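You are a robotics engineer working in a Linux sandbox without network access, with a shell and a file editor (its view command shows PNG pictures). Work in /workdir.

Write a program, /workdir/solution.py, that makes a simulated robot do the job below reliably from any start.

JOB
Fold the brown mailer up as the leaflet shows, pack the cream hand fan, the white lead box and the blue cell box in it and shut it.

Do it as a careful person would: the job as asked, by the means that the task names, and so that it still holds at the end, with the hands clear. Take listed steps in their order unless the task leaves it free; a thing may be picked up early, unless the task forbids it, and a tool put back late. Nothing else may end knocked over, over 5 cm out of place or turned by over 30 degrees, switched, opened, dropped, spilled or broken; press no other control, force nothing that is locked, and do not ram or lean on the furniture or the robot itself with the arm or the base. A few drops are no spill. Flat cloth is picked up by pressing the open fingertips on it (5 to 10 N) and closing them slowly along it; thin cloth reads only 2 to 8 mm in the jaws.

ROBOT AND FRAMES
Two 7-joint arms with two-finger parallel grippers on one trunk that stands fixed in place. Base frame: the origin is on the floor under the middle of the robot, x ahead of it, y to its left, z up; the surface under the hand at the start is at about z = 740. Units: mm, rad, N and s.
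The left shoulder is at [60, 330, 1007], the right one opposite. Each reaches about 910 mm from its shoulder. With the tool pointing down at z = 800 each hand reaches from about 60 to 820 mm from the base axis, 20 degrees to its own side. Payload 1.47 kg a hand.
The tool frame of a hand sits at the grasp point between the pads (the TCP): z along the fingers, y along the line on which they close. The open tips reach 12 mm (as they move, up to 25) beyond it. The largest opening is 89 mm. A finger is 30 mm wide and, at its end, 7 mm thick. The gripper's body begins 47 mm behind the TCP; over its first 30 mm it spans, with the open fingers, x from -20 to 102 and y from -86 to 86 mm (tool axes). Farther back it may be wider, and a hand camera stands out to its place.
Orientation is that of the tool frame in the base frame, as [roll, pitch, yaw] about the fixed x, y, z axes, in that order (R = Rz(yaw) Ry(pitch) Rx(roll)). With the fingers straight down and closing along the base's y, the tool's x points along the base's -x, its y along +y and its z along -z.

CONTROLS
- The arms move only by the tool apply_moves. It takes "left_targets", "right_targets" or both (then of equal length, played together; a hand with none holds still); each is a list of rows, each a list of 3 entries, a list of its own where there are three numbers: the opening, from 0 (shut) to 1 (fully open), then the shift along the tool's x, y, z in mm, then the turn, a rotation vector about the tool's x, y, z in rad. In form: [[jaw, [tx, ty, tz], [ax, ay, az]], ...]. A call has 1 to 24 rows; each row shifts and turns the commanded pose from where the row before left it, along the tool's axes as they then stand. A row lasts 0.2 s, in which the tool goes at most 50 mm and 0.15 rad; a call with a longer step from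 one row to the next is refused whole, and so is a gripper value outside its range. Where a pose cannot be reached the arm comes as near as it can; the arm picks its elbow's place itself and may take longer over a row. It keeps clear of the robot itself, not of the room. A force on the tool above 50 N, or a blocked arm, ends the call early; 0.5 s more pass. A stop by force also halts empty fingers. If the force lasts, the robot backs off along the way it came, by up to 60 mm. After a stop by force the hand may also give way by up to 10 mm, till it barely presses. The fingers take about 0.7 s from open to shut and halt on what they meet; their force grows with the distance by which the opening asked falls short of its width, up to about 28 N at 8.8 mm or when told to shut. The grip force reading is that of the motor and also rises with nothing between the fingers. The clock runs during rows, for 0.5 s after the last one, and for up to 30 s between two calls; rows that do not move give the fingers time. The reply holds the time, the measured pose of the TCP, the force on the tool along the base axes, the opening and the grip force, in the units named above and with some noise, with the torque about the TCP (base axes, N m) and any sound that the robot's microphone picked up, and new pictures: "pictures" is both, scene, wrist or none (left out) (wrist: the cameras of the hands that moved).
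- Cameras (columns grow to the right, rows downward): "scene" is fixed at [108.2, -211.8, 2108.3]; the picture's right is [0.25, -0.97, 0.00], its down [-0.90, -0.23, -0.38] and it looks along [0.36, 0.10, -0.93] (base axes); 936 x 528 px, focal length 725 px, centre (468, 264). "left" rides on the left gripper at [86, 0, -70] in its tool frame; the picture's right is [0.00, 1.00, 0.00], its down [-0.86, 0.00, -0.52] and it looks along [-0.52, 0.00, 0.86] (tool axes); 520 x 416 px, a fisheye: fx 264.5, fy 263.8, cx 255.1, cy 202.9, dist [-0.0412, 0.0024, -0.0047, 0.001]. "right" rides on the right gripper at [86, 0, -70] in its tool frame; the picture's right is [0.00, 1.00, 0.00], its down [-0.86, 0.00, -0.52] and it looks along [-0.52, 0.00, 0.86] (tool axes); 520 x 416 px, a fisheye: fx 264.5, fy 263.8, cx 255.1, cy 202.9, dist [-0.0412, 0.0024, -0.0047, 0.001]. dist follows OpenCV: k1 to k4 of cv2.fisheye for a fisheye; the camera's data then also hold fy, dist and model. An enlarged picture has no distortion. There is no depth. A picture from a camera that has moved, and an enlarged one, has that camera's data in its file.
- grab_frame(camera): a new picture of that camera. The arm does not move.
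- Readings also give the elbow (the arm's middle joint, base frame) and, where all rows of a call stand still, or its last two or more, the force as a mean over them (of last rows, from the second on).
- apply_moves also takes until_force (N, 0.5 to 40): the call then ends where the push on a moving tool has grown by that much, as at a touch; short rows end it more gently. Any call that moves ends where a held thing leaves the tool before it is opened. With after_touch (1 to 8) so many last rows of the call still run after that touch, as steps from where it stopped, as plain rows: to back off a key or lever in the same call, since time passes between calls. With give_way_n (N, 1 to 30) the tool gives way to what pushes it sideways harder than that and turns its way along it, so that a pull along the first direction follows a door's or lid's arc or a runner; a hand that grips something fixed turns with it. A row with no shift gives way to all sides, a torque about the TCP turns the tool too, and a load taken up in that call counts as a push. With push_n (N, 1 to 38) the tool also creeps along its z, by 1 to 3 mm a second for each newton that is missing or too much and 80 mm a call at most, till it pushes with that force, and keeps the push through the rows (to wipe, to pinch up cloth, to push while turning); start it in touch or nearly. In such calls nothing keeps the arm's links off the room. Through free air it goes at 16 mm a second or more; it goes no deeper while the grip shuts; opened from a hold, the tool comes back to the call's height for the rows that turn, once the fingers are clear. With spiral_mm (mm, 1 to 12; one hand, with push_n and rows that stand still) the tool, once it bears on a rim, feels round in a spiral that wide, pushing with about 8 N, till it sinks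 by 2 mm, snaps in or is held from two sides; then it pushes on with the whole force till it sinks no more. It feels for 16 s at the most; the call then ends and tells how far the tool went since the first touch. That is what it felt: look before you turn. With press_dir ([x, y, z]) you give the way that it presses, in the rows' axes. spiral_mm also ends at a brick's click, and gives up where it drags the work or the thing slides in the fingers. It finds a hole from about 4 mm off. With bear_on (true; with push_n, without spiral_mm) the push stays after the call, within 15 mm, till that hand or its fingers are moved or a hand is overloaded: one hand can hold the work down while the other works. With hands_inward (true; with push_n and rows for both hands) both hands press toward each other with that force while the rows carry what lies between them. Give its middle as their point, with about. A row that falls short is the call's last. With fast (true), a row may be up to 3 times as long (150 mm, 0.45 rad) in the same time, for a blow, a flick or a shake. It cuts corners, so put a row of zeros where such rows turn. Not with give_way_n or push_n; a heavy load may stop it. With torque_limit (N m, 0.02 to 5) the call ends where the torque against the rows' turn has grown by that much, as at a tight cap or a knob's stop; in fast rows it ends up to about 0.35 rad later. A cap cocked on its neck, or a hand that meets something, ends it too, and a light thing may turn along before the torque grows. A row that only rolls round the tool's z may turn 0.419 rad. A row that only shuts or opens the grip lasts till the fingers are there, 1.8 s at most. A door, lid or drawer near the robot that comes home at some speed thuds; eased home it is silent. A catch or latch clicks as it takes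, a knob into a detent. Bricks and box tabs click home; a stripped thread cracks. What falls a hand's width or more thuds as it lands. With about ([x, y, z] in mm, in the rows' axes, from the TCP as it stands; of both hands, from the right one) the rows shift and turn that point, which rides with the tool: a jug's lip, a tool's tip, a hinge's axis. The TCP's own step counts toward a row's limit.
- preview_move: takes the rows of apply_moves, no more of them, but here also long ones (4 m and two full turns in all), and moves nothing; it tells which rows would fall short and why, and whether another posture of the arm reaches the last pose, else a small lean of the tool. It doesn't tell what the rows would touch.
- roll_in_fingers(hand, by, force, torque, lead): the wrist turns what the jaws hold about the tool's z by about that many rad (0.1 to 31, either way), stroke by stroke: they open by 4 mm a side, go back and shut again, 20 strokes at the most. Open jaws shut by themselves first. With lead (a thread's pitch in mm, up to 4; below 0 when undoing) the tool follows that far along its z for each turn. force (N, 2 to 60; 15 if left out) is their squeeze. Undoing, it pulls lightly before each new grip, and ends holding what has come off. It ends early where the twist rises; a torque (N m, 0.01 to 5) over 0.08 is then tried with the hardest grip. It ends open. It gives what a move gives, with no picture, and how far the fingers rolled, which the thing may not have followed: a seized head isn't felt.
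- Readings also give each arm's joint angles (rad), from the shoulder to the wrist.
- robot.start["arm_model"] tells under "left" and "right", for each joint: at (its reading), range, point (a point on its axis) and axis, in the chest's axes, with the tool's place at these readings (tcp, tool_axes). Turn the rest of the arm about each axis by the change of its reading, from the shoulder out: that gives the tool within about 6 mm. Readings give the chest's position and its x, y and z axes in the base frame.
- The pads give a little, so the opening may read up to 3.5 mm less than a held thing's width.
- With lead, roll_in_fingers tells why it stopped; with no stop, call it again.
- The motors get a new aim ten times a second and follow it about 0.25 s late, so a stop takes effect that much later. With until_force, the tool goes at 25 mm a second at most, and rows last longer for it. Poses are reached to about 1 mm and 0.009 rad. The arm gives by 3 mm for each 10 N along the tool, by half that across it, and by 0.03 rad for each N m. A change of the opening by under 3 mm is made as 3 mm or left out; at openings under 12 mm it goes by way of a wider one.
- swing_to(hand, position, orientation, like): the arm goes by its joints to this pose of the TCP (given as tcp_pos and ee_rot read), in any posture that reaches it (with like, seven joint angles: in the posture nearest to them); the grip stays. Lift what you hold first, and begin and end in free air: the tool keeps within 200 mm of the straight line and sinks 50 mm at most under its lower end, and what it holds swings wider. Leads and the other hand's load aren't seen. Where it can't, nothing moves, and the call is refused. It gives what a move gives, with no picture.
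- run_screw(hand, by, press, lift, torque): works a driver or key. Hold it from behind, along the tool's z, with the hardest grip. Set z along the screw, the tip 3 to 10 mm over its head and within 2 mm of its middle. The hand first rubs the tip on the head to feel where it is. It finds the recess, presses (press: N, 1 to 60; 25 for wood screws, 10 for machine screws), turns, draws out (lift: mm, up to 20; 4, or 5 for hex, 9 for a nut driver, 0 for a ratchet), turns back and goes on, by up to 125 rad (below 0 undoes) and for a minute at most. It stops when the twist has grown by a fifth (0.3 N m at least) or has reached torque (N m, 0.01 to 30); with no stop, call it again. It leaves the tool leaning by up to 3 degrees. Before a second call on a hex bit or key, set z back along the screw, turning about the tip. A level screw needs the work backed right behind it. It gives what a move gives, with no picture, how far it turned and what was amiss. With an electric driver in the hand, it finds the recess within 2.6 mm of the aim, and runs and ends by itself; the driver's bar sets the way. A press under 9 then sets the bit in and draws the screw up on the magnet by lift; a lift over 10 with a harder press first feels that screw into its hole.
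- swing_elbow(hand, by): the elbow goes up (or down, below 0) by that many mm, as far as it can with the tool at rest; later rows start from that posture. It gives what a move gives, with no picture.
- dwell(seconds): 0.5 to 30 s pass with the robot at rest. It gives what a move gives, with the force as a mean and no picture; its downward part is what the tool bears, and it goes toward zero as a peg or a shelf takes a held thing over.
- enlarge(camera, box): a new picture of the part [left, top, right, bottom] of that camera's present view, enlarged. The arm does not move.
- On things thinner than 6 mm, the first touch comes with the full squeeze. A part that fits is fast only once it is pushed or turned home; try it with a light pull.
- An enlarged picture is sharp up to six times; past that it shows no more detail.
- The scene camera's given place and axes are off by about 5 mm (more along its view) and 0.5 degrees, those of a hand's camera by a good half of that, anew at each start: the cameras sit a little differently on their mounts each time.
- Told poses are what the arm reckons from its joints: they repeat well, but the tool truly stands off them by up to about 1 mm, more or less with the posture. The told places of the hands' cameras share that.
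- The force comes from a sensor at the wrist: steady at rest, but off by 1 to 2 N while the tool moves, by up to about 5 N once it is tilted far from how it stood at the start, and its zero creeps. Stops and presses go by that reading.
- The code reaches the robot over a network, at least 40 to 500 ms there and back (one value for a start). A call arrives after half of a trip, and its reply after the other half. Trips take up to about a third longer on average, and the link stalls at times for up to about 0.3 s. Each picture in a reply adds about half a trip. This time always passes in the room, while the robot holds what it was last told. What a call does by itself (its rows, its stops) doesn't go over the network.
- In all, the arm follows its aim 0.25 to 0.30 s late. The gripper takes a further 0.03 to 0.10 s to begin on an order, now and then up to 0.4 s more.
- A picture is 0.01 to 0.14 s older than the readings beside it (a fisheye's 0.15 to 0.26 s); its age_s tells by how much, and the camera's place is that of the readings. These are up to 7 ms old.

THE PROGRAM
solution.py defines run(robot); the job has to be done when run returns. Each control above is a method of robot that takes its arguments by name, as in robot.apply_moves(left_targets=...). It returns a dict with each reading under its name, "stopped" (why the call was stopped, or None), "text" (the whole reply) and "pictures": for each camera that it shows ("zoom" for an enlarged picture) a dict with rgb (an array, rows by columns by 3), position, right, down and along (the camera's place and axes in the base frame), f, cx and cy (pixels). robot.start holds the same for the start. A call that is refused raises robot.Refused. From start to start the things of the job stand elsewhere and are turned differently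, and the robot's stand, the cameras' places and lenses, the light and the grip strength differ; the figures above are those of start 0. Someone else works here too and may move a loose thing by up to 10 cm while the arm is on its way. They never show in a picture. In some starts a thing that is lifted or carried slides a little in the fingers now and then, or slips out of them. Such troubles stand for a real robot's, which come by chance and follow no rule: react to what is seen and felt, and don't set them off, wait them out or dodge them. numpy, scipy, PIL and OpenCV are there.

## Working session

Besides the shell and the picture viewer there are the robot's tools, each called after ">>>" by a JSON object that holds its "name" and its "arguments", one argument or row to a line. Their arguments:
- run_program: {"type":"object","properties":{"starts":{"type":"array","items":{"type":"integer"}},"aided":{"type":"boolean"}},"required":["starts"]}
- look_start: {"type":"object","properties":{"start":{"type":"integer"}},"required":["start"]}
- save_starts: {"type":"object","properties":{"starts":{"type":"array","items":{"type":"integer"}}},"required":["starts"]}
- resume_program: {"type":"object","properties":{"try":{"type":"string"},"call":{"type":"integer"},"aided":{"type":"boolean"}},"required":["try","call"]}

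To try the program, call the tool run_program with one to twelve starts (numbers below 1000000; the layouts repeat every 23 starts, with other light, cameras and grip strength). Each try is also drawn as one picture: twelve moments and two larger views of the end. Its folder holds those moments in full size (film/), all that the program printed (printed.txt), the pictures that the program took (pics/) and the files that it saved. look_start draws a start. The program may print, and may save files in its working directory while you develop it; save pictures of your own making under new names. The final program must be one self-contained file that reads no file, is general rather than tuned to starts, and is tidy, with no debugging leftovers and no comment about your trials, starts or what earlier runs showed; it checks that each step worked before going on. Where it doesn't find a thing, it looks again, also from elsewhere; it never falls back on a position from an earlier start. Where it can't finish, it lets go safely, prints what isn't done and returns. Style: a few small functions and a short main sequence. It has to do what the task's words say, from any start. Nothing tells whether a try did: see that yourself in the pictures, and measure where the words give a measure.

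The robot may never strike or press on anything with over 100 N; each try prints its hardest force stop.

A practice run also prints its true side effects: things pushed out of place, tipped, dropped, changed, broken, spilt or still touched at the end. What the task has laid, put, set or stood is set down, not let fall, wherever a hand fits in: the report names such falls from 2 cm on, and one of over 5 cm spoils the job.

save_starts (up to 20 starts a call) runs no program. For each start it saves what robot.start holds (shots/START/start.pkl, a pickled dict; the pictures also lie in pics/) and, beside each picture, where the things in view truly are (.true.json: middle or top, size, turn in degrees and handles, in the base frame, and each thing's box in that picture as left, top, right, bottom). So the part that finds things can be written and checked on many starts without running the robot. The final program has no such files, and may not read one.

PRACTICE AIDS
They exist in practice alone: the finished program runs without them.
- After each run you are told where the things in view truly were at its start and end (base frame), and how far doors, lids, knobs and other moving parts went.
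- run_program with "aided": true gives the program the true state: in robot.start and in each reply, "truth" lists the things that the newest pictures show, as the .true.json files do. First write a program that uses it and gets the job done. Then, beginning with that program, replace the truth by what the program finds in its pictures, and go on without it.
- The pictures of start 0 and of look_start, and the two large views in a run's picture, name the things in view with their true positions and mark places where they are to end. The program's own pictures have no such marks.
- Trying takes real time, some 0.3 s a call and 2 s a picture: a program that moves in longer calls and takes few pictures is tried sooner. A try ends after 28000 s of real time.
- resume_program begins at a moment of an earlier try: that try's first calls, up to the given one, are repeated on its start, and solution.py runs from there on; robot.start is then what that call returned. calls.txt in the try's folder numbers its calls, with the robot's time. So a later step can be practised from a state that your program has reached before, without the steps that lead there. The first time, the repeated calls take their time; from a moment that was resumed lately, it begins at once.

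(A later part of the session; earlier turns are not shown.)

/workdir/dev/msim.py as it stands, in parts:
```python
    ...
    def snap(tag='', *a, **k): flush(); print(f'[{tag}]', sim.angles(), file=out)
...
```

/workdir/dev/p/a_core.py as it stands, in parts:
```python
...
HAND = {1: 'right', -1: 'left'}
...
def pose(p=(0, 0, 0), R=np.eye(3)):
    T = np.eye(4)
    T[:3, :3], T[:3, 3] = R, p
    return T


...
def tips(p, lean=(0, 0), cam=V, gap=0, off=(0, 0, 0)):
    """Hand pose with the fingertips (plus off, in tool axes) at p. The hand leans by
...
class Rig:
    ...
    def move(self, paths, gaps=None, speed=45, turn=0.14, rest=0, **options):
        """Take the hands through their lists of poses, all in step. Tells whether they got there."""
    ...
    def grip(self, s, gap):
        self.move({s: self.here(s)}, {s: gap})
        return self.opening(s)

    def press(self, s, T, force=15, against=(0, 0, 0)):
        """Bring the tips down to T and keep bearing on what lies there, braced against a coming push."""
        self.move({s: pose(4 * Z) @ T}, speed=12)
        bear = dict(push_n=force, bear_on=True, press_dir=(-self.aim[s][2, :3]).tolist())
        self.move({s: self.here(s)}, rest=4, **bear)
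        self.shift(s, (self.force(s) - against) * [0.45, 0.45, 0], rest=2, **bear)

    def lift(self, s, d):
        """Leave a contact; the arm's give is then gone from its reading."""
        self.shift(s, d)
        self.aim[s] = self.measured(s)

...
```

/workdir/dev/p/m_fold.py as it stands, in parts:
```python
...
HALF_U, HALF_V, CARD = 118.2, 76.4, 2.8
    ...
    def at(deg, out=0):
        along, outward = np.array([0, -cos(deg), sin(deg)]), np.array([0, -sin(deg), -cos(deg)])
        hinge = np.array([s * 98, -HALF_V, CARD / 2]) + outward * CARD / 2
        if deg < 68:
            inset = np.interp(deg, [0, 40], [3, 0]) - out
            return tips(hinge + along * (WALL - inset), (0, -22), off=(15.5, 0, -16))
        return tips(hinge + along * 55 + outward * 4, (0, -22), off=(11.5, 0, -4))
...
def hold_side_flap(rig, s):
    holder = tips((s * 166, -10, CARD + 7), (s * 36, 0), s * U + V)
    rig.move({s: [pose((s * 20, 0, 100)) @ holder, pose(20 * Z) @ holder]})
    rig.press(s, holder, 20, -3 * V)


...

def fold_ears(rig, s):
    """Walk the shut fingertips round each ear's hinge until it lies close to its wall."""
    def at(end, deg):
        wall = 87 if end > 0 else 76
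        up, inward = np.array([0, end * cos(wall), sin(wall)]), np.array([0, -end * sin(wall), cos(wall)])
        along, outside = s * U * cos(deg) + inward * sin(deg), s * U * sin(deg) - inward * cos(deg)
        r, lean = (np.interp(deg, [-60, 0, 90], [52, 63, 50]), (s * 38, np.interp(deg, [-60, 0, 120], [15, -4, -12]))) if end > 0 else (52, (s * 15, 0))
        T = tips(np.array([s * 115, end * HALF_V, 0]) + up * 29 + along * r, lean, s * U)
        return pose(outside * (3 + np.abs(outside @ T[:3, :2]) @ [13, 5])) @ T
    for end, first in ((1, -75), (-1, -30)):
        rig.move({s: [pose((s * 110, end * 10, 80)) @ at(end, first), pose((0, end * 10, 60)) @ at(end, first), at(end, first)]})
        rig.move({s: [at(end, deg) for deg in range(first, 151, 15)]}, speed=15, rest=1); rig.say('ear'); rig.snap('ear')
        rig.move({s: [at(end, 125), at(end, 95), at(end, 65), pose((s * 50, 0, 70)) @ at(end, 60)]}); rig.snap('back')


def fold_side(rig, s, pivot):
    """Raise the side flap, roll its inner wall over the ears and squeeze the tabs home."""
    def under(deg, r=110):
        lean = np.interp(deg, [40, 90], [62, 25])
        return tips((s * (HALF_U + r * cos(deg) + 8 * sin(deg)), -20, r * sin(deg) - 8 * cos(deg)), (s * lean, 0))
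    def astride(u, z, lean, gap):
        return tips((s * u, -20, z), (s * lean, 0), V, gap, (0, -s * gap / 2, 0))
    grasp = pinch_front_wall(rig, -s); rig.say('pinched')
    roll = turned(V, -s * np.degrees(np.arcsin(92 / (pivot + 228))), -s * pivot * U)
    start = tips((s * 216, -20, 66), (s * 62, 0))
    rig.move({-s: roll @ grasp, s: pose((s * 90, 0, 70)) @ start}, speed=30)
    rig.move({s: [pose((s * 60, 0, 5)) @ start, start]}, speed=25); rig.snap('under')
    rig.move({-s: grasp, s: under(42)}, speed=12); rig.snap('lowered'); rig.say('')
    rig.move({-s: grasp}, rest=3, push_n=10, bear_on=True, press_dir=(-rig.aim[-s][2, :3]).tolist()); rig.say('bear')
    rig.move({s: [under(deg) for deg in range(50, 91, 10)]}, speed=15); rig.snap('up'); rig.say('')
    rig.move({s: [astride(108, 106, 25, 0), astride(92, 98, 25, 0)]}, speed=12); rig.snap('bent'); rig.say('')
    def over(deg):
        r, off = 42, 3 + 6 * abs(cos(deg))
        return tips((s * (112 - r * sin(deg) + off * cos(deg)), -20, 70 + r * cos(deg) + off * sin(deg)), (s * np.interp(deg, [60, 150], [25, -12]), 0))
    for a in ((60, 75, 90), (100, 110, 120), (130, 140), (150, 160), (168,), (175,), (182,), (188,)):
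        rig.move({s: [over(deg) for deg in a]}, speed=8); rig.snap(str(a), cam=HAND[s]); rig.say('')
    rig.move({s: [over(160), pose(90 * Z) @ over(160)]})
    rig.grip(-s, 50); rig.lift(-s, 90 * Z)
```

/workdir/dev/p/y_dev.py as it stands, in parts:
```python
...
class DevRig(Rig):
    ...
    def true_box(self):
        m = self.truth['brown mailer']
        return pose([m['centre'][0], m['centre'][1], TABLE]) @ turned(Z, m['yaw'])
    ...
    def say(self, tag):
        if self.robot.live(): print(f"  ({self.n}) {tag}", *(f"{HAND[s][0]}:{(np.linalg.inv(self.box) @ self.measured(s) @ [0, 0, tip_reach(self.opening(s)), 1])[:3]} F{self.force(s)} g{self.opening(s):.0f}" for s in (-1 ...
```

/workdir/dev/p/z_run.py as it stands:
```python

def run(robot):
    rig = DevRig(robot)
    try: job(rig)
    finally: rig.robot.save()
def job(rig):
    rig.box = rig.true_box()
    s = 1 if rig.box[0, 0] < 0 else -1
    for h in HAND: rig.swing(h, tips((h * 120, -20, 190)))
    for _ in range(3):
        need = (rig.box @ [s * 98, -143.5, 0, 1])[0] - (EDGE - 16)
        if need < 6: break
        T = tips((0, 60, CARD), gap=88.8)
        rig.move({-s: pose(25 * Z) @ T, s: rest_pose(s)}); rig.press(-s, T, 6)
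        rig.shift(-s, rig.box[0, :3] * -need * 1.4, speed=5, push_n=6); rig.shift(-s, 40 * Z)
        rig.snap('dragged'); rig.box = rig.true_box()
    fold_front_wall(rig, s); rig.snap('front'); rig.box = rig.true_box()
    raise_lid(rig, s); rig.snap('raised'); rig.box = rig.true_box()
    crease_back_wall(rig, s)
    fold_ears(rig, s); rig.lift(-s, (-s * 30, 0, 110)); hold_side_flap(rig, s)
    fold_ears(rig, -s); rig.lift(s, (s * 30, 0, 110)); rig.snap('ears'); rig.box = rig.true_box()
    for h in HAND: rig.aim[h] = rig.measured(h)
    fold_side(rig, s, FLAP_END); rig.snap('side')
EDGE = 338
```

```bash
cd /workdir; python3 - <<'E'
import re
p='dev/p/m_fold.py'; t=open(p).read()
t=t.replace('''def fold_ears(rig, s):
    """Walk the shut fingertips round each ear's hinge until it lies close to its wall."""
''','''def fold_ears(rig, s):
    """Walk the shut fingertips round each ear's hinge until it lies close to its wall.
    The other hand holds the floor down, and its body keeps the lid from tipping forward."""
    holder = tips((-s * 65, 21, CARD), cam=-s * U)
    rig.move({-s: [pose((-s * 40, -60, 100)) @ holder, pose((0, -25, 40)) @ holder]})
    rig.press(-s, holder, 18); rig.snap('held')
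''')
t=t.replace("(s * 38, np.interp(deg, [-60, 0, 120], [15, -4, -12]))","(s * 34, np.interp(deg, [-60, 0, 120], [12, -4, -12]))")
t=t.replace("+ up * 29 + along * r, lean","+ up * (38 if end > 0 else 29) + along * r, lean")
t=t.replace('''        rig.move({s: [pose((s * 110, end * 10, 80)) @ at(end, first), pose((0, end * 10, 60)) @ at(end, first), at(end, first)]})
''','''        rig.move({s: [pose((s * 70, 0, 60)) @ at(end, first), pose((0, end * 5, 45)) @ at(end, first), at(end, first)]})
''')
t=t.replace('''pose((s * 50, 0, 70)) @ at(end, 60)]}); rig.snap('back')
''','''pose((s * 50, 0, 70)) @ at(end, 60)]}); rig.snap('back')
    rig.lift(-s, (-s * 40, -60, 100))
''')
open(p,'w').write(t)
p='dev/p/z_run.py'; t=open(p).read()
t=t.replace('''    fold_ears(rig, s); rig.lift(-s, (-s * 30, 0, 110)); hold_side_flap(rig, s)
    fold_ears(rig, -s); rig.lift(s, (s * 30, 0, 110)); rig.snap('ears'); rig.box = rig.true_box()
''','''    rig.lift(-s, (-s * 30, 0, 110))
    fold_ears(rig, s); rig.move({-s: tips((-s * 240, 20, 130), (-s * 30, 0), -s * U), s: tips((s * 200, -40, 130), cam=s * U)})
    fold_ears(rig, -s); rig.snap('ears'); rig.box = rig.true_box()
''')
open(p,'w').write(t)
E
dev/mk; python3 dev/msim.py 5 'rig.swing(s, behind_lid(s, 55, 215, 90, (40, 25))); rig.swing(-s, tips((-s*196,-10,120),(-s*36,0),-s*U+V)); fold_ears(rig, s); rig.move({-s: tips((-s * 240, 20, 130), (-s * 30, 0), -s * U), s: tips((s * 200, -40, 130), cam=s * U)}); fold_ears(rig,-s)' 'fw=74 bw=87 lbe=-42 rbe=-42' q
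```

```text
   fold_ears:222 r.knob>lid:0.0
[held] fw=74 bw=87 lbe=-42 rbe=-42
   fold_ears:231 r.knob>lid:0.0
   fold_ears:232 r.knob>lid:0.0 l.fing>lbe:-0.5
[ear] fw=74 bw=82 lbe=146 rbe=-42
   fold_ears:233 r.knob>lid:0.0
[back] fw=74 bw=87 lbe=35 rbe=-42
   fold_ears:231 r.knob>lid:0.0 l.link>lfe:-0.7
   fold_ears:232 l.link>lfe:0.1 l.fing>lfe:0.1 r.knob>lid:0.0
[ear] fw=75 bw=87 lfe=149 lbe=35 rbe=-42
   fold_ears:233 r.knob>lid:0.0
[back] fw=74 bw=87 lfe=79 lbe=35 rbe=-42
   fold_ears:222 l.knob>lid:0.0
[held] fw=74 bw=87 lfe=79 lbe=35 rbe=-42
   fold_ears:231 l.knob>lid:0.0
   fold_ears:232 r.upper>TABLE:24.8 r.fore>TABLE:14.8 l.knob>lid:0.0 r.fing>rbe:-0.5
[ear] fw=74 bw=80 lfe=79 lbe=35 rbe=144
   fold_ears:233 r.upper>TABLE:24.4 r.fore>TABLE:14.4 l.knob>lid:0.0
[back] fw=74 bw=87 lfe=79 lbe=35 rbe=34
   fold_ears:231 r.upper>TABLE:54.5 r.fore>TABLE:44.5 l.knob>lid:0.0 r.link>rfe:-0.7
   fold_ears:232 r.upper>TABLE:54.5 r.fore>TABLE:44.5 r.link>rfe:0.1 r.fing>rfe:0.1 l.knob>lid:0.0
[ear] fw=74 bw=87 lfe=79 lbe=35 rfe=149 rbe=34
   fold_ears:233 r.upper>TABLE:16.8 r.fore>TABLE:6.8 l.knob>lid:0.0
[back] fw=74 bw=87 lfe=79 lbe=35 rfe=78 rbe=34
[end] fw=74 bw=87 lfe=79 lbe=35 rfe=78 rbe=34
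start 5 s=-1 72s {'fold_ears:231 r reach': 5, 'fold_ears:232 r reach': 3, 'fold_ears:232 r straight': 2, 'fold_ears:232 r J4': 36, 'fold_ears:233 r J4': 10, 'fold_ears:231 r J4': 8}
```

View /workdir/dev/orthos.png

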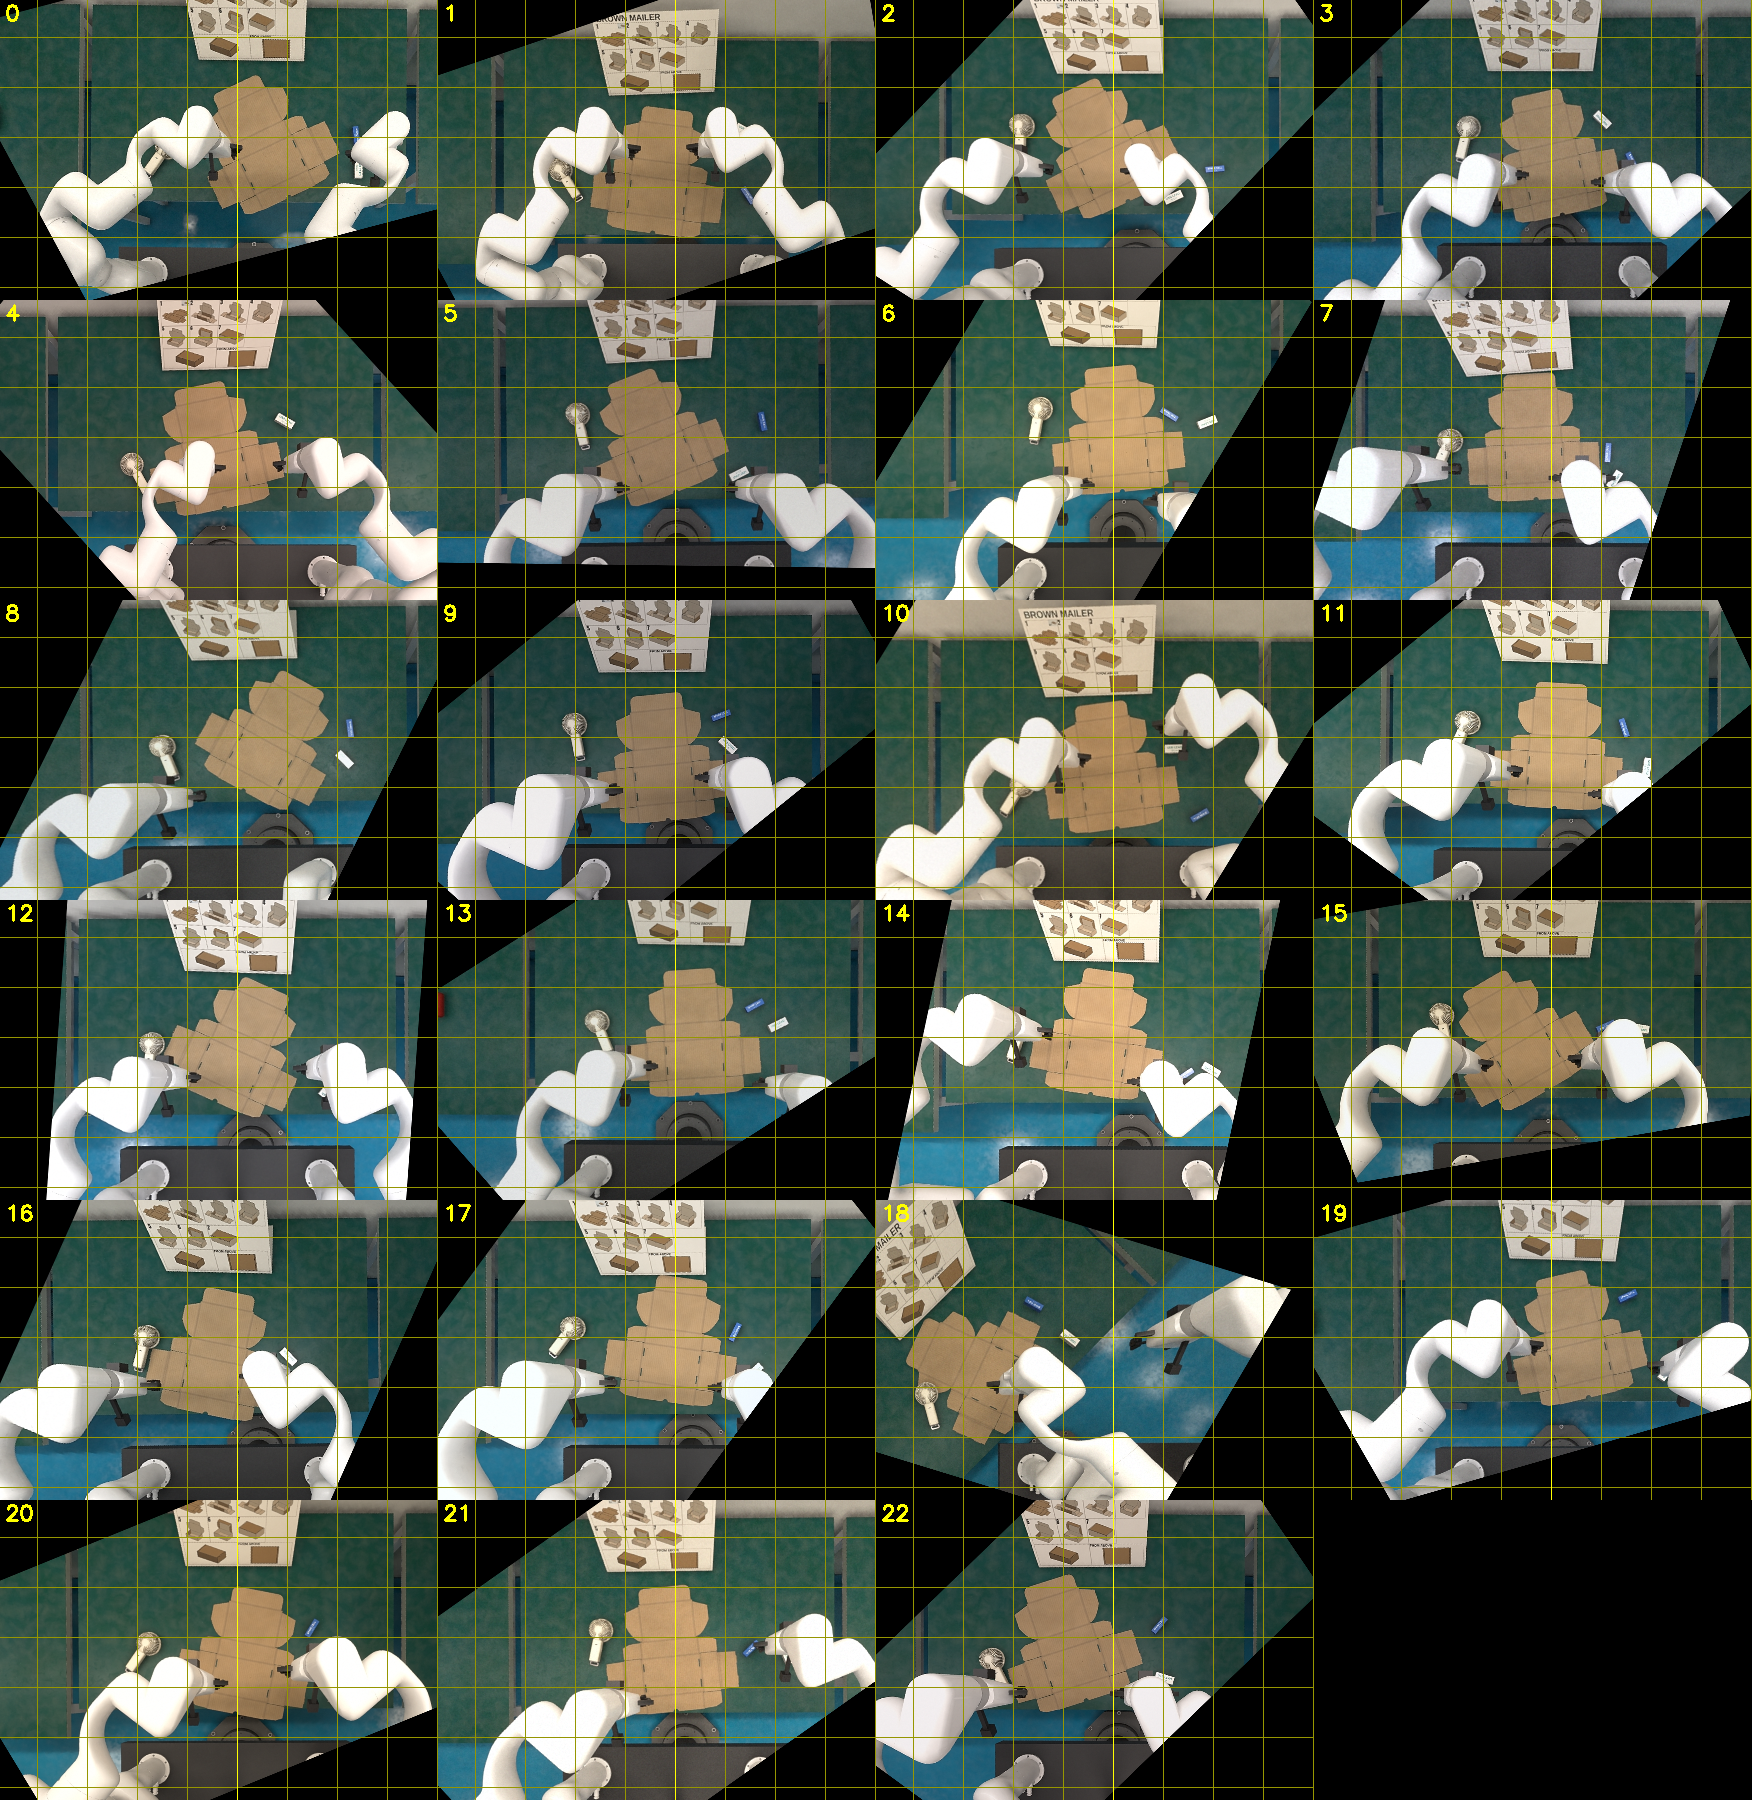

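```bash
cd /workdir; cat dev/mock.py; cat dev/orthos.py; cat dev/lib0.py | head -80
```

```text
import sys, pickle, json, glob, numpy as np, importlib.util, io, contextlib
from scipy.spatial.transform import Rotation as Rot
sys.path.insert(0, '/workdir/dev')
from lib0 import fk, ik, LO, HI, pose
class Mock:
    class Refused(Exception): pass
    def __init__(s, n):
        s.start = pickle.load(open(f'/workdir/shots/{n}/start.pkl', 'rb'))
        tr = {}
        for f in glob.glob(f'/workdir/shots/{n}/pics/*.true.json'):
            for v in json.load(open(f)).values():
                if isinstance(v, list): tr.update({x['name']: x for x in v})
        s.start['truth'] = list(tr.values())
        s.q = {h: np.array(s.start[h + '_joint angles']) for h in ('left', 'right')}
        s.T = {h: pose(s.start[h + '_tcp_pos'], Rot.from_euler('xyz', s.start[h + '_ee_rot']).as_matrix()) for h in s.q}
        s.gap = {h: 88.8 for h in s.q}; s.t = 0; s.n = 0; s.bad = {}; s.log = []
    def reply(s):
        s.n += 1
        r = dict(time=s.t, stopped=None, text='', truth=s.start['truth'], pictures=s.start['pictures'])
        for h in s.q:
            r[h + '_tcp_pos'] = s.T[h][:3, 3].tolist(); r[h + '_ee_rot'] = Rot.from_matrix(s.T[h][:3, :3]).as_euler('xyz').tolist()
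            r[h + '_finger_gap'] = s.gap[h]; r[h + '_contact_force'] = [0, 0, 0.]; r[h + '_joint angles'] = s.q[h].tolist()
        return r
    def solve(s, h):
        q, e = ik(h, s.T[h], s.q[h], np.array([0, 0.2, -0.2, 0, 0, 0, 0]), 25); s.q[h] = q
        m = np.minimum(q - LO, HI - q); f = sys._getframe(); names = []
        while f:
            if f.f_code.co_filename.endswith('solution.py'): names.append(f'{f.f_code.co_name}:{f.f_lineno}')
            f = f.f_back
        key = [n for n in names if n.split(':')[0] not in ('f', 'call', 'move', 'shift', 'grip', 'press', 'swing', 'go')][0]
        why = 'reach' if e > 0.01 else f'J{m.argmin()+1}' if m.min() < 0.08 else 'straight' if q[3] < 0.75 else None
        if why: s.bad.setdefault(f'{key} {h[0]} {why}', 0); s.bad[f'{key} {h[0]} {why}'] += 1
        return key
    def apply_moves(s, left_targets=None, right_targets=None, **kw):
        rows = {h: r for h, r in (('left', left_targets), ('right', right_targets)) if r}
        for i in range(len(next(iter(rows.values())))):
            for h, r in rows.items():
                j, d, w = r[i]; assert np.linalg.norm(d) <= 50.01 and np.linalg.norm(w) <= 0.1501 and 0 <= j <= 1
                s.T[h] = s.T[h] @ pose(d, Rot.from_rotvec(w).as_matrix()); s.gap[h] = j * 88.8; key = s.solve(h)
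            s.t += 0.2; s.log.append((key, dict(s.T), dict(s.gap), dict(s.q)))
        s.t += 0.7
        return s.reply()
    def swing_to(s, hand, position, orientation, like=None):
        s.T[hand] = pose(position, Rot.from_euler('xyz', orientation).as_matrix()); s.q[hand] = ik(hand, s.T[hand], like)[0]; s.solve(hand); s.t += 4
        return s.reply()
    def __getattr__(s, k): return lambda **a: s.reply()
def load():
    sp = importlib.util.spec_from_file_location('solution', '/workdir/solution.py'); m = importlib.util.module_from_spec(sp); sp.loader.exec_module(m); return m
if __name__ == '__main__':
    m = load(); m.MOCK = True
    for n in map(int, sys.argv[1:]):
        r = Mock(n); m.EDGE = 9999
        with contextlib.redirect_stdout(io.StringIO()): m.run(r)
        b = [x for x in r.start['truth'] if x['name'] == 'brown mailer'][0]
        print(n, b['centre'][:2], b['yaw'], f'{r.t:.0f}s {r.n} calls', r.bad)
import pickle,cv2,numpy as np
out=[]
for s in range(23):
    c=pickle.load(open(f'shots/{s}/start.pkl','rb'))['pictures']['scene']
    y,x=np.meshgrid(np.arange(950,-800,-4.),np.arange(1150,-50,-4.))
    P=np.stack([x,y,0*x+740],-1); d=P-c['position']; z=d@c['along']
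    o=cv2.remap(c['rgb'],(c['cx']+c['f']*(d@c['right'])/z).astype('f'),(c['cy']+c['f']*(d@c['down'])/z).astype('f'),cv2.INTER_LINEAR)[:,:,::-1].copy()
    for k in range(0,1150,200): cv2.line(o,(0,(1150-k)//4),(o.shape[1],(1150-k)//4),(0,150,150),1)
    for k in range(-800,950,200): cv2.line(o,((950-k)//4,0),((950-k)//4,o.shape[0]),(0,255,255) if k==0 else (0,150,150),1)
    cv2.putText(o,str(s),(5,20),0,0.7,(0,255,255),2)
    out.append(o)
out.append(out[0]*0)
cv2.imwrite('dev/orthos.png',np.vstack([np.hstack(out[i*4:i*4+4]) for i in range(6)]))
import numpy as np, cv2, pickle, time
from scipy.spatial.transform import Rotation as Rot
np.set_printoptions(precision=1, suppress=True, linewidth=200)

def unit(v):
    v = np.asarray(v, float); return v / np.linalg.norm(v)
def pose(p, R):
    T = np.eye(4); T[:3, :3] = R; T[:3, 3] = p; return T
def axes(z, x):
    z = unit(z); x = np.asarray(x, float); x = unit(x - z * (x @ z))
    return np.column_stack([x, np.cross(z, x), z])
def rot(axis, deg):
    return Rot.from_rotvec(unit(axis) * np.radians(deg)).as_matrix()
def inv(T): return np.linalg.inv(T)
def between(A, B, s):
    rv = Rot.from_matrix(A[:3, :3].T @ B[:3, :3]).as_rotvec()
    return pose(A[:3, 3] + s * (B[:3, 3] - A[:3, 3]), A[:3, :3] @ Rot.from_rotvec(rv * s).as_matrix())
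def gap(A, B):
    return np.linalg.norm(A[:3, 3] - B[:3, 3]), Rot.from_matrix(A[:3, :3].T @ B[:3, :3]).magnitude()
H = ('left', 'right')
class Rig:
    def __init__(s, robot):
        s.robot = robot; s.r = robot.start; s.truth = {}
        s.cmd = {h: s.at(h) for h in H}
        s.jaw = {h: min(1, s.r[h + '_finger_gap'] / 88.8) for h in H}
        s.n = 0
        s.note(s.r, 0)
    def note(s, r, k=1):
        s.n += k
        if 'left_tcp_pos' in r: s.r = r
        for x in r.get('truth', []) or []: s.truth[x['name']] = x
        s.last = r
        for l in r.get('text', '').split('\n'):
            if 'sound' in l.lower() or 'heard' in l.lower(): print('   SOUND', s.n, l)
        return r
    def at(s, h):
        return pose(s.r[h + '_tcp_pos'], Rot.from_euler('xyz', s.r[h + '_ee_rot']).as_matrix())
    def force(s, h): return np.array(s.r[h + '_contact_force'])
    def move(s, left=None, right=None, step=45, turn=0.14, jaw={}, hold=0, quiet=False, **kw):
        paths = {h: (p if isinstance(p, list) else [p]) for h, p in zip(H, (left, right)) if p is not None}
        n = max(len(p) for p in paths.values())
        rows = {h: [] for h in paths}; cur = {h: s.cmd[h] for h in paths}; poses = {h: [] for h in paths}
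        for h in jaw: s.jaw[h] = jaw[h]
        for i in range(n):
            goal = {h: p[min(i, len(p) - 1)] for h, p in paths.items()}
            k = max(1, max(int(np.ceil(max(gap(cur[h], goal[h])[0] / step, gap(cur[h], goal[h])[1] / turn) - 1e-6)) for h in paths))
            for h in paths:
                A = cur[h]
                for j in range(1, k + 1):
                    B = between(A, goal[h], j / k); D = inv(cur[h]) @ B
                    rows[h].append([float(s.jaw[h]), D[:3, 3].tolist(), Rot.from_matrix(D[:3, :3]).as_rotvec().tolist()])
                    cur[h] = B; poses[h].append(B)
        for h in paths:
            for _ in range(hold):
                rows[h].append([float(s.jaw[h]), [0, 0, 0], [0, 0, 0]]); poses[h].append(cur[h])
        N = len(rows[h]); pics = kw.pop('pictures', None)
        for a in range(0, N, 24):
            args = {h + '_targets': rows[h][a:a + 24] for h in paths}
            if pics and a + 24 >= N: args['pictures'] = pics
            r = s.note(s.robot.apply_moves(**args, **kw))
            if r['stopped'] or 'out of reach' in r['text']:
                print('STOPPED', s.n, r['stopped'] or [l for l in r['text'].split('\n') if 'out of reach' in l])
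                for h in paths: s.cmd[h] = s.at(h)
                return r
            for h in paths: s.cmd[h] = poses[h][min(a + 23, N - 1)]
        for h in paths:
            d, an = gap(s.cmd[h], s.at(h))
            if 'push_n' in kw or 'give_way_n' in kw: s.cmd[h] = s.at(h)
            elif (d > 4 or an > 0.04) and not quiet and np.linalg.norm(s.force(h)) < 3: print('OFF', s.n, h, round(d, 1), round(an, 3), [l for l in r['text'].split('\n') if not l.startswith(('left_', 'right_', 'chest', 'time'))])
        return r
    def grip(s, h, j, n=1):
        return s.move(**{h: s.cmd[h]}, jaw={h: j}, hold=n - 1)
    def swing(s, h, T, **kw):
        r = s.note(s.robot.swing_to(hand=h, position=T[:3, 3].tolist(), orientation=Rot.from_matrix(T[:3, :3]).as_euler('xyz').tolist(), **kw))
        s.cmd[h] = s.at(h); return r
    def frame(s, cam='scene'):
        return s.note(s.robot.grab_frame(camera=cam))['pictures'][cam]
    def zoom(s, p, half, cam='scene'):
        c = s.robot.start['pictures']['scene'] if 'scene' in s.robot.start['pictures'] else None
        if c is None:
```

```bash
cd /workdir; sed -i 's/holder = tips((-s \* 65, 21, CARD)/holder = tips((-s * 65, 16, CARD)/; s/\[pose((s \* 70, 0, 60)) @ at(end, first), pose((0, end \* 5, 45)) @ at(end, first), at(end, first)\]/[pose((s * 75, -end * 40, 45)) @ at(end, first), pose((s * 60, 0, 40)) @ at(end, first), pose((0, 0, 38)) @ at(end, first), at(end, first)]/; s/np.interp(deg, \[-60, 0, 120\], \[12, -4, -12\])/np.interp(deg, [-60, 0, 120], [4, -4, -12])/' dev/p/m_fold.py; dev/mk;  python3 dev/msim.py 5 'rig.swing(s, behind_lid(s, 55, 215, 90, (40, 25))); rig.swing(-s, tips((-s*196,-10,120),(-s*36,0),-s*U+V)); fold_ears(rig, s); rig.move({-s: tips((-s * 240, 20, 130), (-s * 30, 0), -s * U), s: tips((s * 200, -40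, 130), cam=s * U)}); fold_ears(rig,-s)' 'fw=74 bw=87 lbe=-42 rbe=-42' q
```

```text
[held] fw=74 bw=87 lbe=-42 rbe=-42
   fold_ears:232 l.fing>lbe:0.0 r.knob>lid:0.0
[ear] fw=74 bw=82 lbe=146 rbe=-42
[back] fw=74 bw=87 lbe=35 rbe=-42
   fold_ears:231 l.link>lfe:-0.7
   fold_ears:232 l.link>lfe:0.1 l.fing>lfe:0.1
[ear] fw=75 bw=87 lfe=149 lbe=35 rbe=-42
[back] fw=74 bw=87 lfe=79 lbe=35 rbe=-42
[held] fw=74 bw=87 lfe=79 lbe=35 rbe=-42
   fold_ears:232 l.knob>lid:0.0 r.fing>rbe:0.0
[ear] fw=74 bw=85 lid=-2 lfe=79 lbe=35 rbe=148
[back] fw=74 bw=87 lfe=79 lbe=35 rbe=36
   fold_ears:231 r.link>rfe:-0.7
   fold_ears:232 r.link>rfe:0.1 r.fing>rfe:0.1
[ear] fw=74 bw=87 lfe=79 lbe=35 rfe=149 rbe=36
[back] fw=74 bw=87 lfe=79 lbe=35 rfe=78 rbe=36
[end] fw=74 bw=87 lfe=79 lbe=35 rfe=78 rbe=36
start 5 s=-1 72s {'fold_ears:231 r straight': 3}
```

>>> {"name": "resume_program", "arguments": {
  "try": "027_start5",
  "call": 59,
  "aided": true
}}

```text
start 5: the program ran to its end; ended at 196 s after 68 calls; force stops 0; side effects: none; picture: runs/033_start5/film.png
truly, at the start (base frame, mm): brown mailer middle [514.0, 52.0, 741.0], turned -69.0 degrees; cream hand fan middle [646.0, 377.0, 761.0], turned -78.0 degrees; brown mailer inside top [518.0, 54.0, 743.0], turned -69.0 degrees; white lead box middle [451.0, -251.0, 750.0], turned 117.0 degrees; blue cell box middle [658.0, -346.0, 751.0], turned -169.0 degrees; brown mailer left wall top middle [445.0, 229.0, 741.0], turned to 0.0 degrees (shut 90.0, open 0.0); brown mailer left outer wall middle [458.0, 194.0, 741.0], turned to 0.0 degrees (shut 90.0, open 0.0); brown mailer left inner wall middle [432.0, 263.0, 741.0], turned to 0.0 degrees (shut 90.0, open 0.0); brown mailer left front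 ear middle [358.0, 152.0, 741.0], turned to -0.0 degrees (shut 90.0, open 0.0); brown mailer right front ear middle [467.0, -127.0, 741.0], turned to -0.0 degrees (shut 90.0, open 0.0); brown mailer left back ear middle [561.0, 232.0, 741.0], turned to 0.0 degrees (shut 90.0, open 0.0); brown mailer right wall top middle [583.0, -125.0, 741.0], turned to 0.0 degrees (shut 90.0, open 0.0); brown mailer right inner wall middle [596.0, -159.0, 741.0], turned to 0.0 degrees (shut 90.0, open 0.0); brown mailer right outer wall middle [569.0, -90.0, 741.0], turned to 0.0 degrees (shut 90.0, open 0.0); brown mailer front wall middle [411.0, 12.0, 741.0], turned to 0.0 degrees (shut 90.0, open 0.0); brown mailer back wall middle [617.0, 92.0, 741.0], turned to -0.0 degrees (shut 90.0, open 0.0)
truly, at the end (base frame, mm): brown mailer middle [501.0, 49.0, 741.0], turned -73.0 degrees; cream hand fan middle [646.0, 377.0, 761.0], turned -78.0 degrees; brown mailer inside top [505.0, 50.0, 743.0], turned -73.0 degrees; white lead box middle [451.0, -251.0, 750.0], turned 117.0 degrees; blue cell box middle [658.0, -346.0, 751.0], turned -169.0 degrees; brown mailer left inner wall middle [461.0, 178.0, 821.0], turned to 33.9 degrees (shut 90.0, open 0.0); brown mailer left front ear middle [416.0, 149.0, 782.0], turned to 80.5 degrees (shut 90.0, open 0.0); brown mailer left lid wing middle [543.0, 201.0, 887.0], turned to 8.6 degrees (shut 90.0, open 0.0); brown mailer left wall top middle [454.0, 204.0, 797.0], turned to 56.9 degrees (shut 90.0, open 0.0); brown mailer right front ear middle [487.0, -84.0, 782.0], turned to 76.8 degrees (shut 90.0, open 0.0); brown mailer left back ear middle [508.0, 176.0, 777.0], turned to 84.1 degrees (shut 90.0, open 0.0); brown mailer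 left outer wall middle [460.0, 184.0, 767.0], turned to 49.4 degrees (shut 90.0, open 0.0); brown mailer front wall middle [419.0, 24.0, 774.0], turned to 74.5 degrees (shut 90.0, open 0.0); brown mailer lid middle [585.0, 75.0, 884.0], turned to -1.1 degrees (shut 90.0, open 0.0); brown mailer back wall middle [576.0, 72.0, 776.0], turned to 86.0 degrees (shut 90.0, open 0.0); brown mailer right back ear middle [579.0, -54.0, 777.0], turned to 78.1 degrees (shut 90.0, open 0.0)
truly, parts that move: brown mailer left wall top turns from 90 (shut) to 0 (open) degrees: 0 at the start, 0 to 98.8 on the way, 56.9 at the end; brown mailer left outer wall turns from 90 (shut) to 0 (open) degrees: 0 at the start, 0 to 90.4 on the way, 49.4 at the end; brown mailer left inner wall turns from 90 (shut) to 0 (open) degrees: 0 at the start, 0 to 63.8 on the way, 33.9 at the end; brown mailer left front ear turns from 90 (shut) to 0 (open) degrees: -0 at the start, -5.7 to 150.6 on the way, 80.5 at the end; brown mailer right front ear turns from 90 (shut) to 0 (open) degrees: -0 at the start, -3.8 to 149.8 on the way, 76.8 at the end; brown mailer left back ear turns from 90 (shut) to 0 (open) degrees: 0 at the start, -42 to 143.9 on the way, 84.1 at the end; brown mailer right wall top turns from 90 (shut) to 0 (open) degrees: 0 at the start, 0 to 2.1 on the way, 1 at the end; brown mailer right inner wall turns from 90 (shut) to 0 (open) degrees: 0 at the start, 0 to 1.8 on the way, 1.8 at the end
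rbe=78 rfe=77 row=7 rwt=2
[102] lowered t=176 d=(2,2,1) 0deg t0 fw=90 lbe=75 lfe=86 liw=6 llw=9 low=38 lwt=7 rbe=78 rfe=77 row=1 rwt=1
  (102)  l:[-205.2  -20.    68.1] F[-0.6 -1.5  0. ] g0 r:[ 60.2 -75.3  43.5] F[0.1 0.5 3.7] g3
  (103) bear l:[-205.3  -19.9   68. ] F[-0.4 -1.2 -0.6] g0 r:[ 59.9 -75.2  43.1] F[ 0.1 -1.9 10.6] g3
[105] up t=180 d=(2,2,1) -1deg t0 fw=90 lbe=89 lfe=90 liw=5 llw=9 low=86 lwt=6 rbe=78 rfe=77 row=1 rwt=1
  (105)  l:[-126.5  -19.7  110.2] F[-0.6 -0.9  1. ] g0 r:[ 59.9 -74.9  42.9] F[-0.2 -1.2 10.2] g3
[107] bent t=182 d=(2,2,1) -1deg t0 fw=90 lbe=92 lfe=90 liw=13 llw=9 low=90 lwt=33 rbe=78 rfe=77 row=1 rwt=1
  (107)  l:[-92.4 -19.5  97.9] F[-3.4 -0.7  1.4] g0 r:[ 59.9 -74.9  42.9] F[-0.4 -1.4  9.9] g3
[109] (60, 75, 90) t=183 d=(2,2,0) -1deg t0 bw=83 fw=90 lbe=95 lfe=90 liw=12 llw=9 low=90 lwt=75 rbe=78 rfe=77 row=1
  (109)  l:[-69.5 -19.3  74.8] F[-0.3  0.2  3. ] g0 r:[ 60.2 -74.9  42.8] F[ 0.1 -0.9  9.7] g3
[111] (100, 110, 120) t=185 d=(2,2,0) -1deg t0 bw=86 fw=90 lbe=90 lfe=90 liw=15 llw=9 low=90 lwt=98 rbe=78 rfe=77 row=1
  (111)  l:[-71.8 -19.7  55.3] F[ 0.4 -1.1  3.8] g0 r:[ 60.2 -74.9  42.8] F[-0.2 -1.2 10.2] g3
[113] (130, 140) t=186 d=(2,2,0) 0deg t0 bw=86 fw=90 lbe=90 lfe=90 liw=32 llw=9 low=90 lwt=99 rbe=78 rfe=77 row=1
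  (113)  l:[-77.6 -19.8  44.5] F[ 1.  -0.2  4.1] g0 r:[ 60.1 -74.8  42.8] F[-0.7 -0.9  9.3] g3
[115] (150, 160) t=187 d=(2,2,0) 0deg t0 bw=86 fw=90 lbe=90 lfe=90 liw=53 llw=9 low=90 lwt=99 rbe=78 rfe=77 row=1
  (115)  l:[-86.1 -19.6  36.2] F[3.7 0.2 4.1] g0 r:[ 60.  -74.8  42.7] F[-0.3 -0.6  9.4] g3
[117] (168,) t=188 d=(2,2,0) 0deg t0 bw=86 fw=90 lbe=90 lfe=90 liw=62 llw=9 low=90 lwt=98 rbe=78 rfe=77 row=1
  (117)  l:[-89.7 -19.7  33.8] F[ 5.4 -0.4  4.3] g0 r:[ 60.  -74.8  42.7] F[-0.6 -0.6  9.5] g3
[119] (175,) t=189 d=(-0,2,0) 0deg t0 bw=86 fw=90 lbe=90 lfe=90 liw=64 llw=9 low=89 lwt=98 rbe=78 rfe=77 row=1
  (119)  l:[-92.  -20.3  33.5] F[ 7.6 -0.9  6.1] g0 r:[ 58.2 -74.9  42.7] F[-2.7 -0.2  9.5] g3
[121] (182,) t=190 d=(-4,2,0) 0deg t0 bw=86 fw=90 lbe=90 lfe=90 liw=64 llw=9 low=89 lwt=98 rbe=78 rfe=77
  (121)  l:[-95.  -20.5  33.2] F[11.  -0.9  5.6] g0 r:[ 55.3 -74.4  42.7] F[-5.7  1.1  8.9] g3
[123] (188,) t=191 d=(-6,2,0) 0deg t0 bw=86 fw=90 lbe=90 lfe=90 liw=64 llw=9 low=89 lwt=98 rbe=78 rfe=77
  (123)  l:[-96.2 -20.7  33.1] F[14.3 -2.2  7.4] g0 r:[ 54.1 -74.7  42.5] F[-8.   1.3  8.5] g3
[127] side t=196 d=(-1,2,0) 0deg t0 bw=86 fw=74 lbe=84 lfe=80 liw=34 llw=9 low=49 lwt=57 l=-1 rbe=78 rfe=77
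```

```bash
cd /workdir; cat runs/033_start5/printed.txt | cut -c1-170 | head -24
```

```text
[59] off t=102 d=(0,1,0) 0deg t0 lbe=-42 llw=8 rbe=-42 rfe=-4 riw=1 rlw=1 rwt=2
[65] held t=110 d=(1,2,0) 0deg t0 bw=92 fw=67 lbe=-42 llw=8 rbe=-42 rfe=-4 riw=1 rlw=1 rwt=1
  (67) ear l:[-76.1  43.4  40.4] F[-0.2 -1.   0.5] g0 r:[66.2 19.1  2.4] F[ 1.8 -0.8 17.7] g0
[68] ear t=120 d=(2,3,0) -1deg t0 bw=87 fw=67 lbe=144 llw=9 rbe=-42 rfe=-4 rwt=1
[70] back t=123 d=(1,4,0) -1deg t0 bw=87 fw=67 lbe=74 llw=9 rbe=-42 rfe=-4 rwt=1
  (72) ear l:[-75.9 -47.4  36.9] F[0.1 0.1 0.5] g0 r:[66.1 19.1  2.4] F[ 2.  -0.7 17.5] g0
[73] ear t=130 d=(1,4,0) -1deg t0 bw=87 fw=69 lbe=74 lfe=150 rbe=-42 rfe=-4 rwt=1
[75] back t=133 d=(1,4,0) -1deg t0 bw=87 fw=68 lfe=80 rbe=-42 rfe=-4 rwt=1
[82] held t=143 d=(2,4,0) -1deg t0 bw=87 fw=68 lbe=74 lfe=80 llw=9 riw=1 rlw=1 rwt=1
  (84) ear l:[-64.2  15.7   2.7] F[-0.8 -1.5 18. ] g0 r:[77.6 43.5 39.7] F[-0.1 -0.5  0.7] g0
[85] ear t=151 d=(2,4,0) -1deg t0 bw=84 fw=68 lbe=74 lfe=80 l=1 rbe=146 rlw=1 rwt=1
[87] back t=153 d=(2,4,0) -1deg t0 bw=84 fw=68 lbe=74 lfe=80 rbe=79 riw=1 rlw=1 rwt=1
  (89) ear l:[-64.2  15.7   2.7] F[-0.7 -1.3 17.7] g0 r:[ 77.9 -47.1  37.6] F[-0.   0.5  0.9] g0
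[90] ear t=160 d=(2,4,0) -1deg t0 bw=84 fw=71 lbe=74 lfe=80 llw=9 rbe=79 rfe=150 rwt=1
[92] back t=162 d=(2,4,0) -1deg t0 bw=84 fw=70 lbe=74 lfe=80 llw=9 rfe=77 riw=1 rwt=1
[94] ears t=164 d=(2,4,0) -1deg t0 fw=70 lbe=74 lfe=80 llw=9 rfe=77 riw=1 rlw=1 rwt=1
  (97) pinched l:[-108.   -51.8   93. ] F[ 0.1 -0.4  0. ] g0 r:[ 60.7 -76.   43. ] F[-1.6  0.1  3.1] g3
[100] under t=174 d=(7,-0,37) 0deg t13 bw=85 fw=82 lbe=73 lfe=80 liw=1 low=3 lwt=1 rbe=78 rfe=77 row=7 rwt=2
[102] lowered t=176 d=(2,2,1) 0deg t0 fw=90 lbe=75 lfe=86 liw=6 llw=9 low=38 lwt=7 rbe=78 rfe=77 row=1 rwt=1
  (102)  l:[-205.2  -20.    68.1] F[-0.6 -1.5  0. ] g0 r:[ 60.2 -75.3  43.5] F[0.1 0.5 3.7] g3
  (103) bear l:[-205.3  -19.9   68. ] F[-0.4 -1.2 -0.6] g0 r:[ 59.9 -75.2  43.1] F[ 0.1 -1.9 10.6] g3
[105] up t=180 d=(2,2,1) -1deg t0 fw=90 lbe=89 lfe=90 liw=5 llw=9 low=86 lwt=6 rbe=78 rfe=77 row=1 rwt=1
  (105)  l:[-126.5  -19.7  110.2] F[-0.6 -0.9  1. ] g0 r:[ 59.9 -74.9  42.9] F[-0.2 -1.2 10.2] g3
[107] bent t=182 d=(2,2,1) -1deg t0 fw=90 lbe=92 lfe=90 liw=13 llw=9 low=90 lwt=33 rbe=78 rfe=77 row=1 rwt=1
```

```bash
cd /workdir; python3 - <<'E'
p='dev/p/m_fold.py'; t=open(p).read()
a=t.index("    for a in ((60, 75, 90)"); b=t.index("    rig.grip(-s, 50); rig.lift(-s, 90 * Z)")
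t=t[:a]+'''    for a in ((60, 75, 90), (100, 110, 120)):
        rig.move({s: [over(deg) for deg in a]}, speed=8); rig.snap(str(a), cam=HAND[s]); rig.say('')
    def at(u, z): return tips((s * u, -20, z), (s * -12, 0))
    rig.move({s: [at(72, 35), at(76, 20)]}, speed=8); rig.snap('deep', cam=HAND[s]); rig.say('')
    for u, z in ((86, 20), (93, 21), (100, 22), (106, 23), (112, 23), (118, 22), (124, 20)):
        rig.move({s: at(u, z)}, speed=8); rig.snap(str(u), cam=HAND[s]); rig.say('')
    rig.move({s: [at(80, 25), at(80, 120)]})
'''+t[b:]
open(p,'w').write(t)
E
dev/rp 033 111
```

```text
REPLAY = ('033_start5', 111)
```

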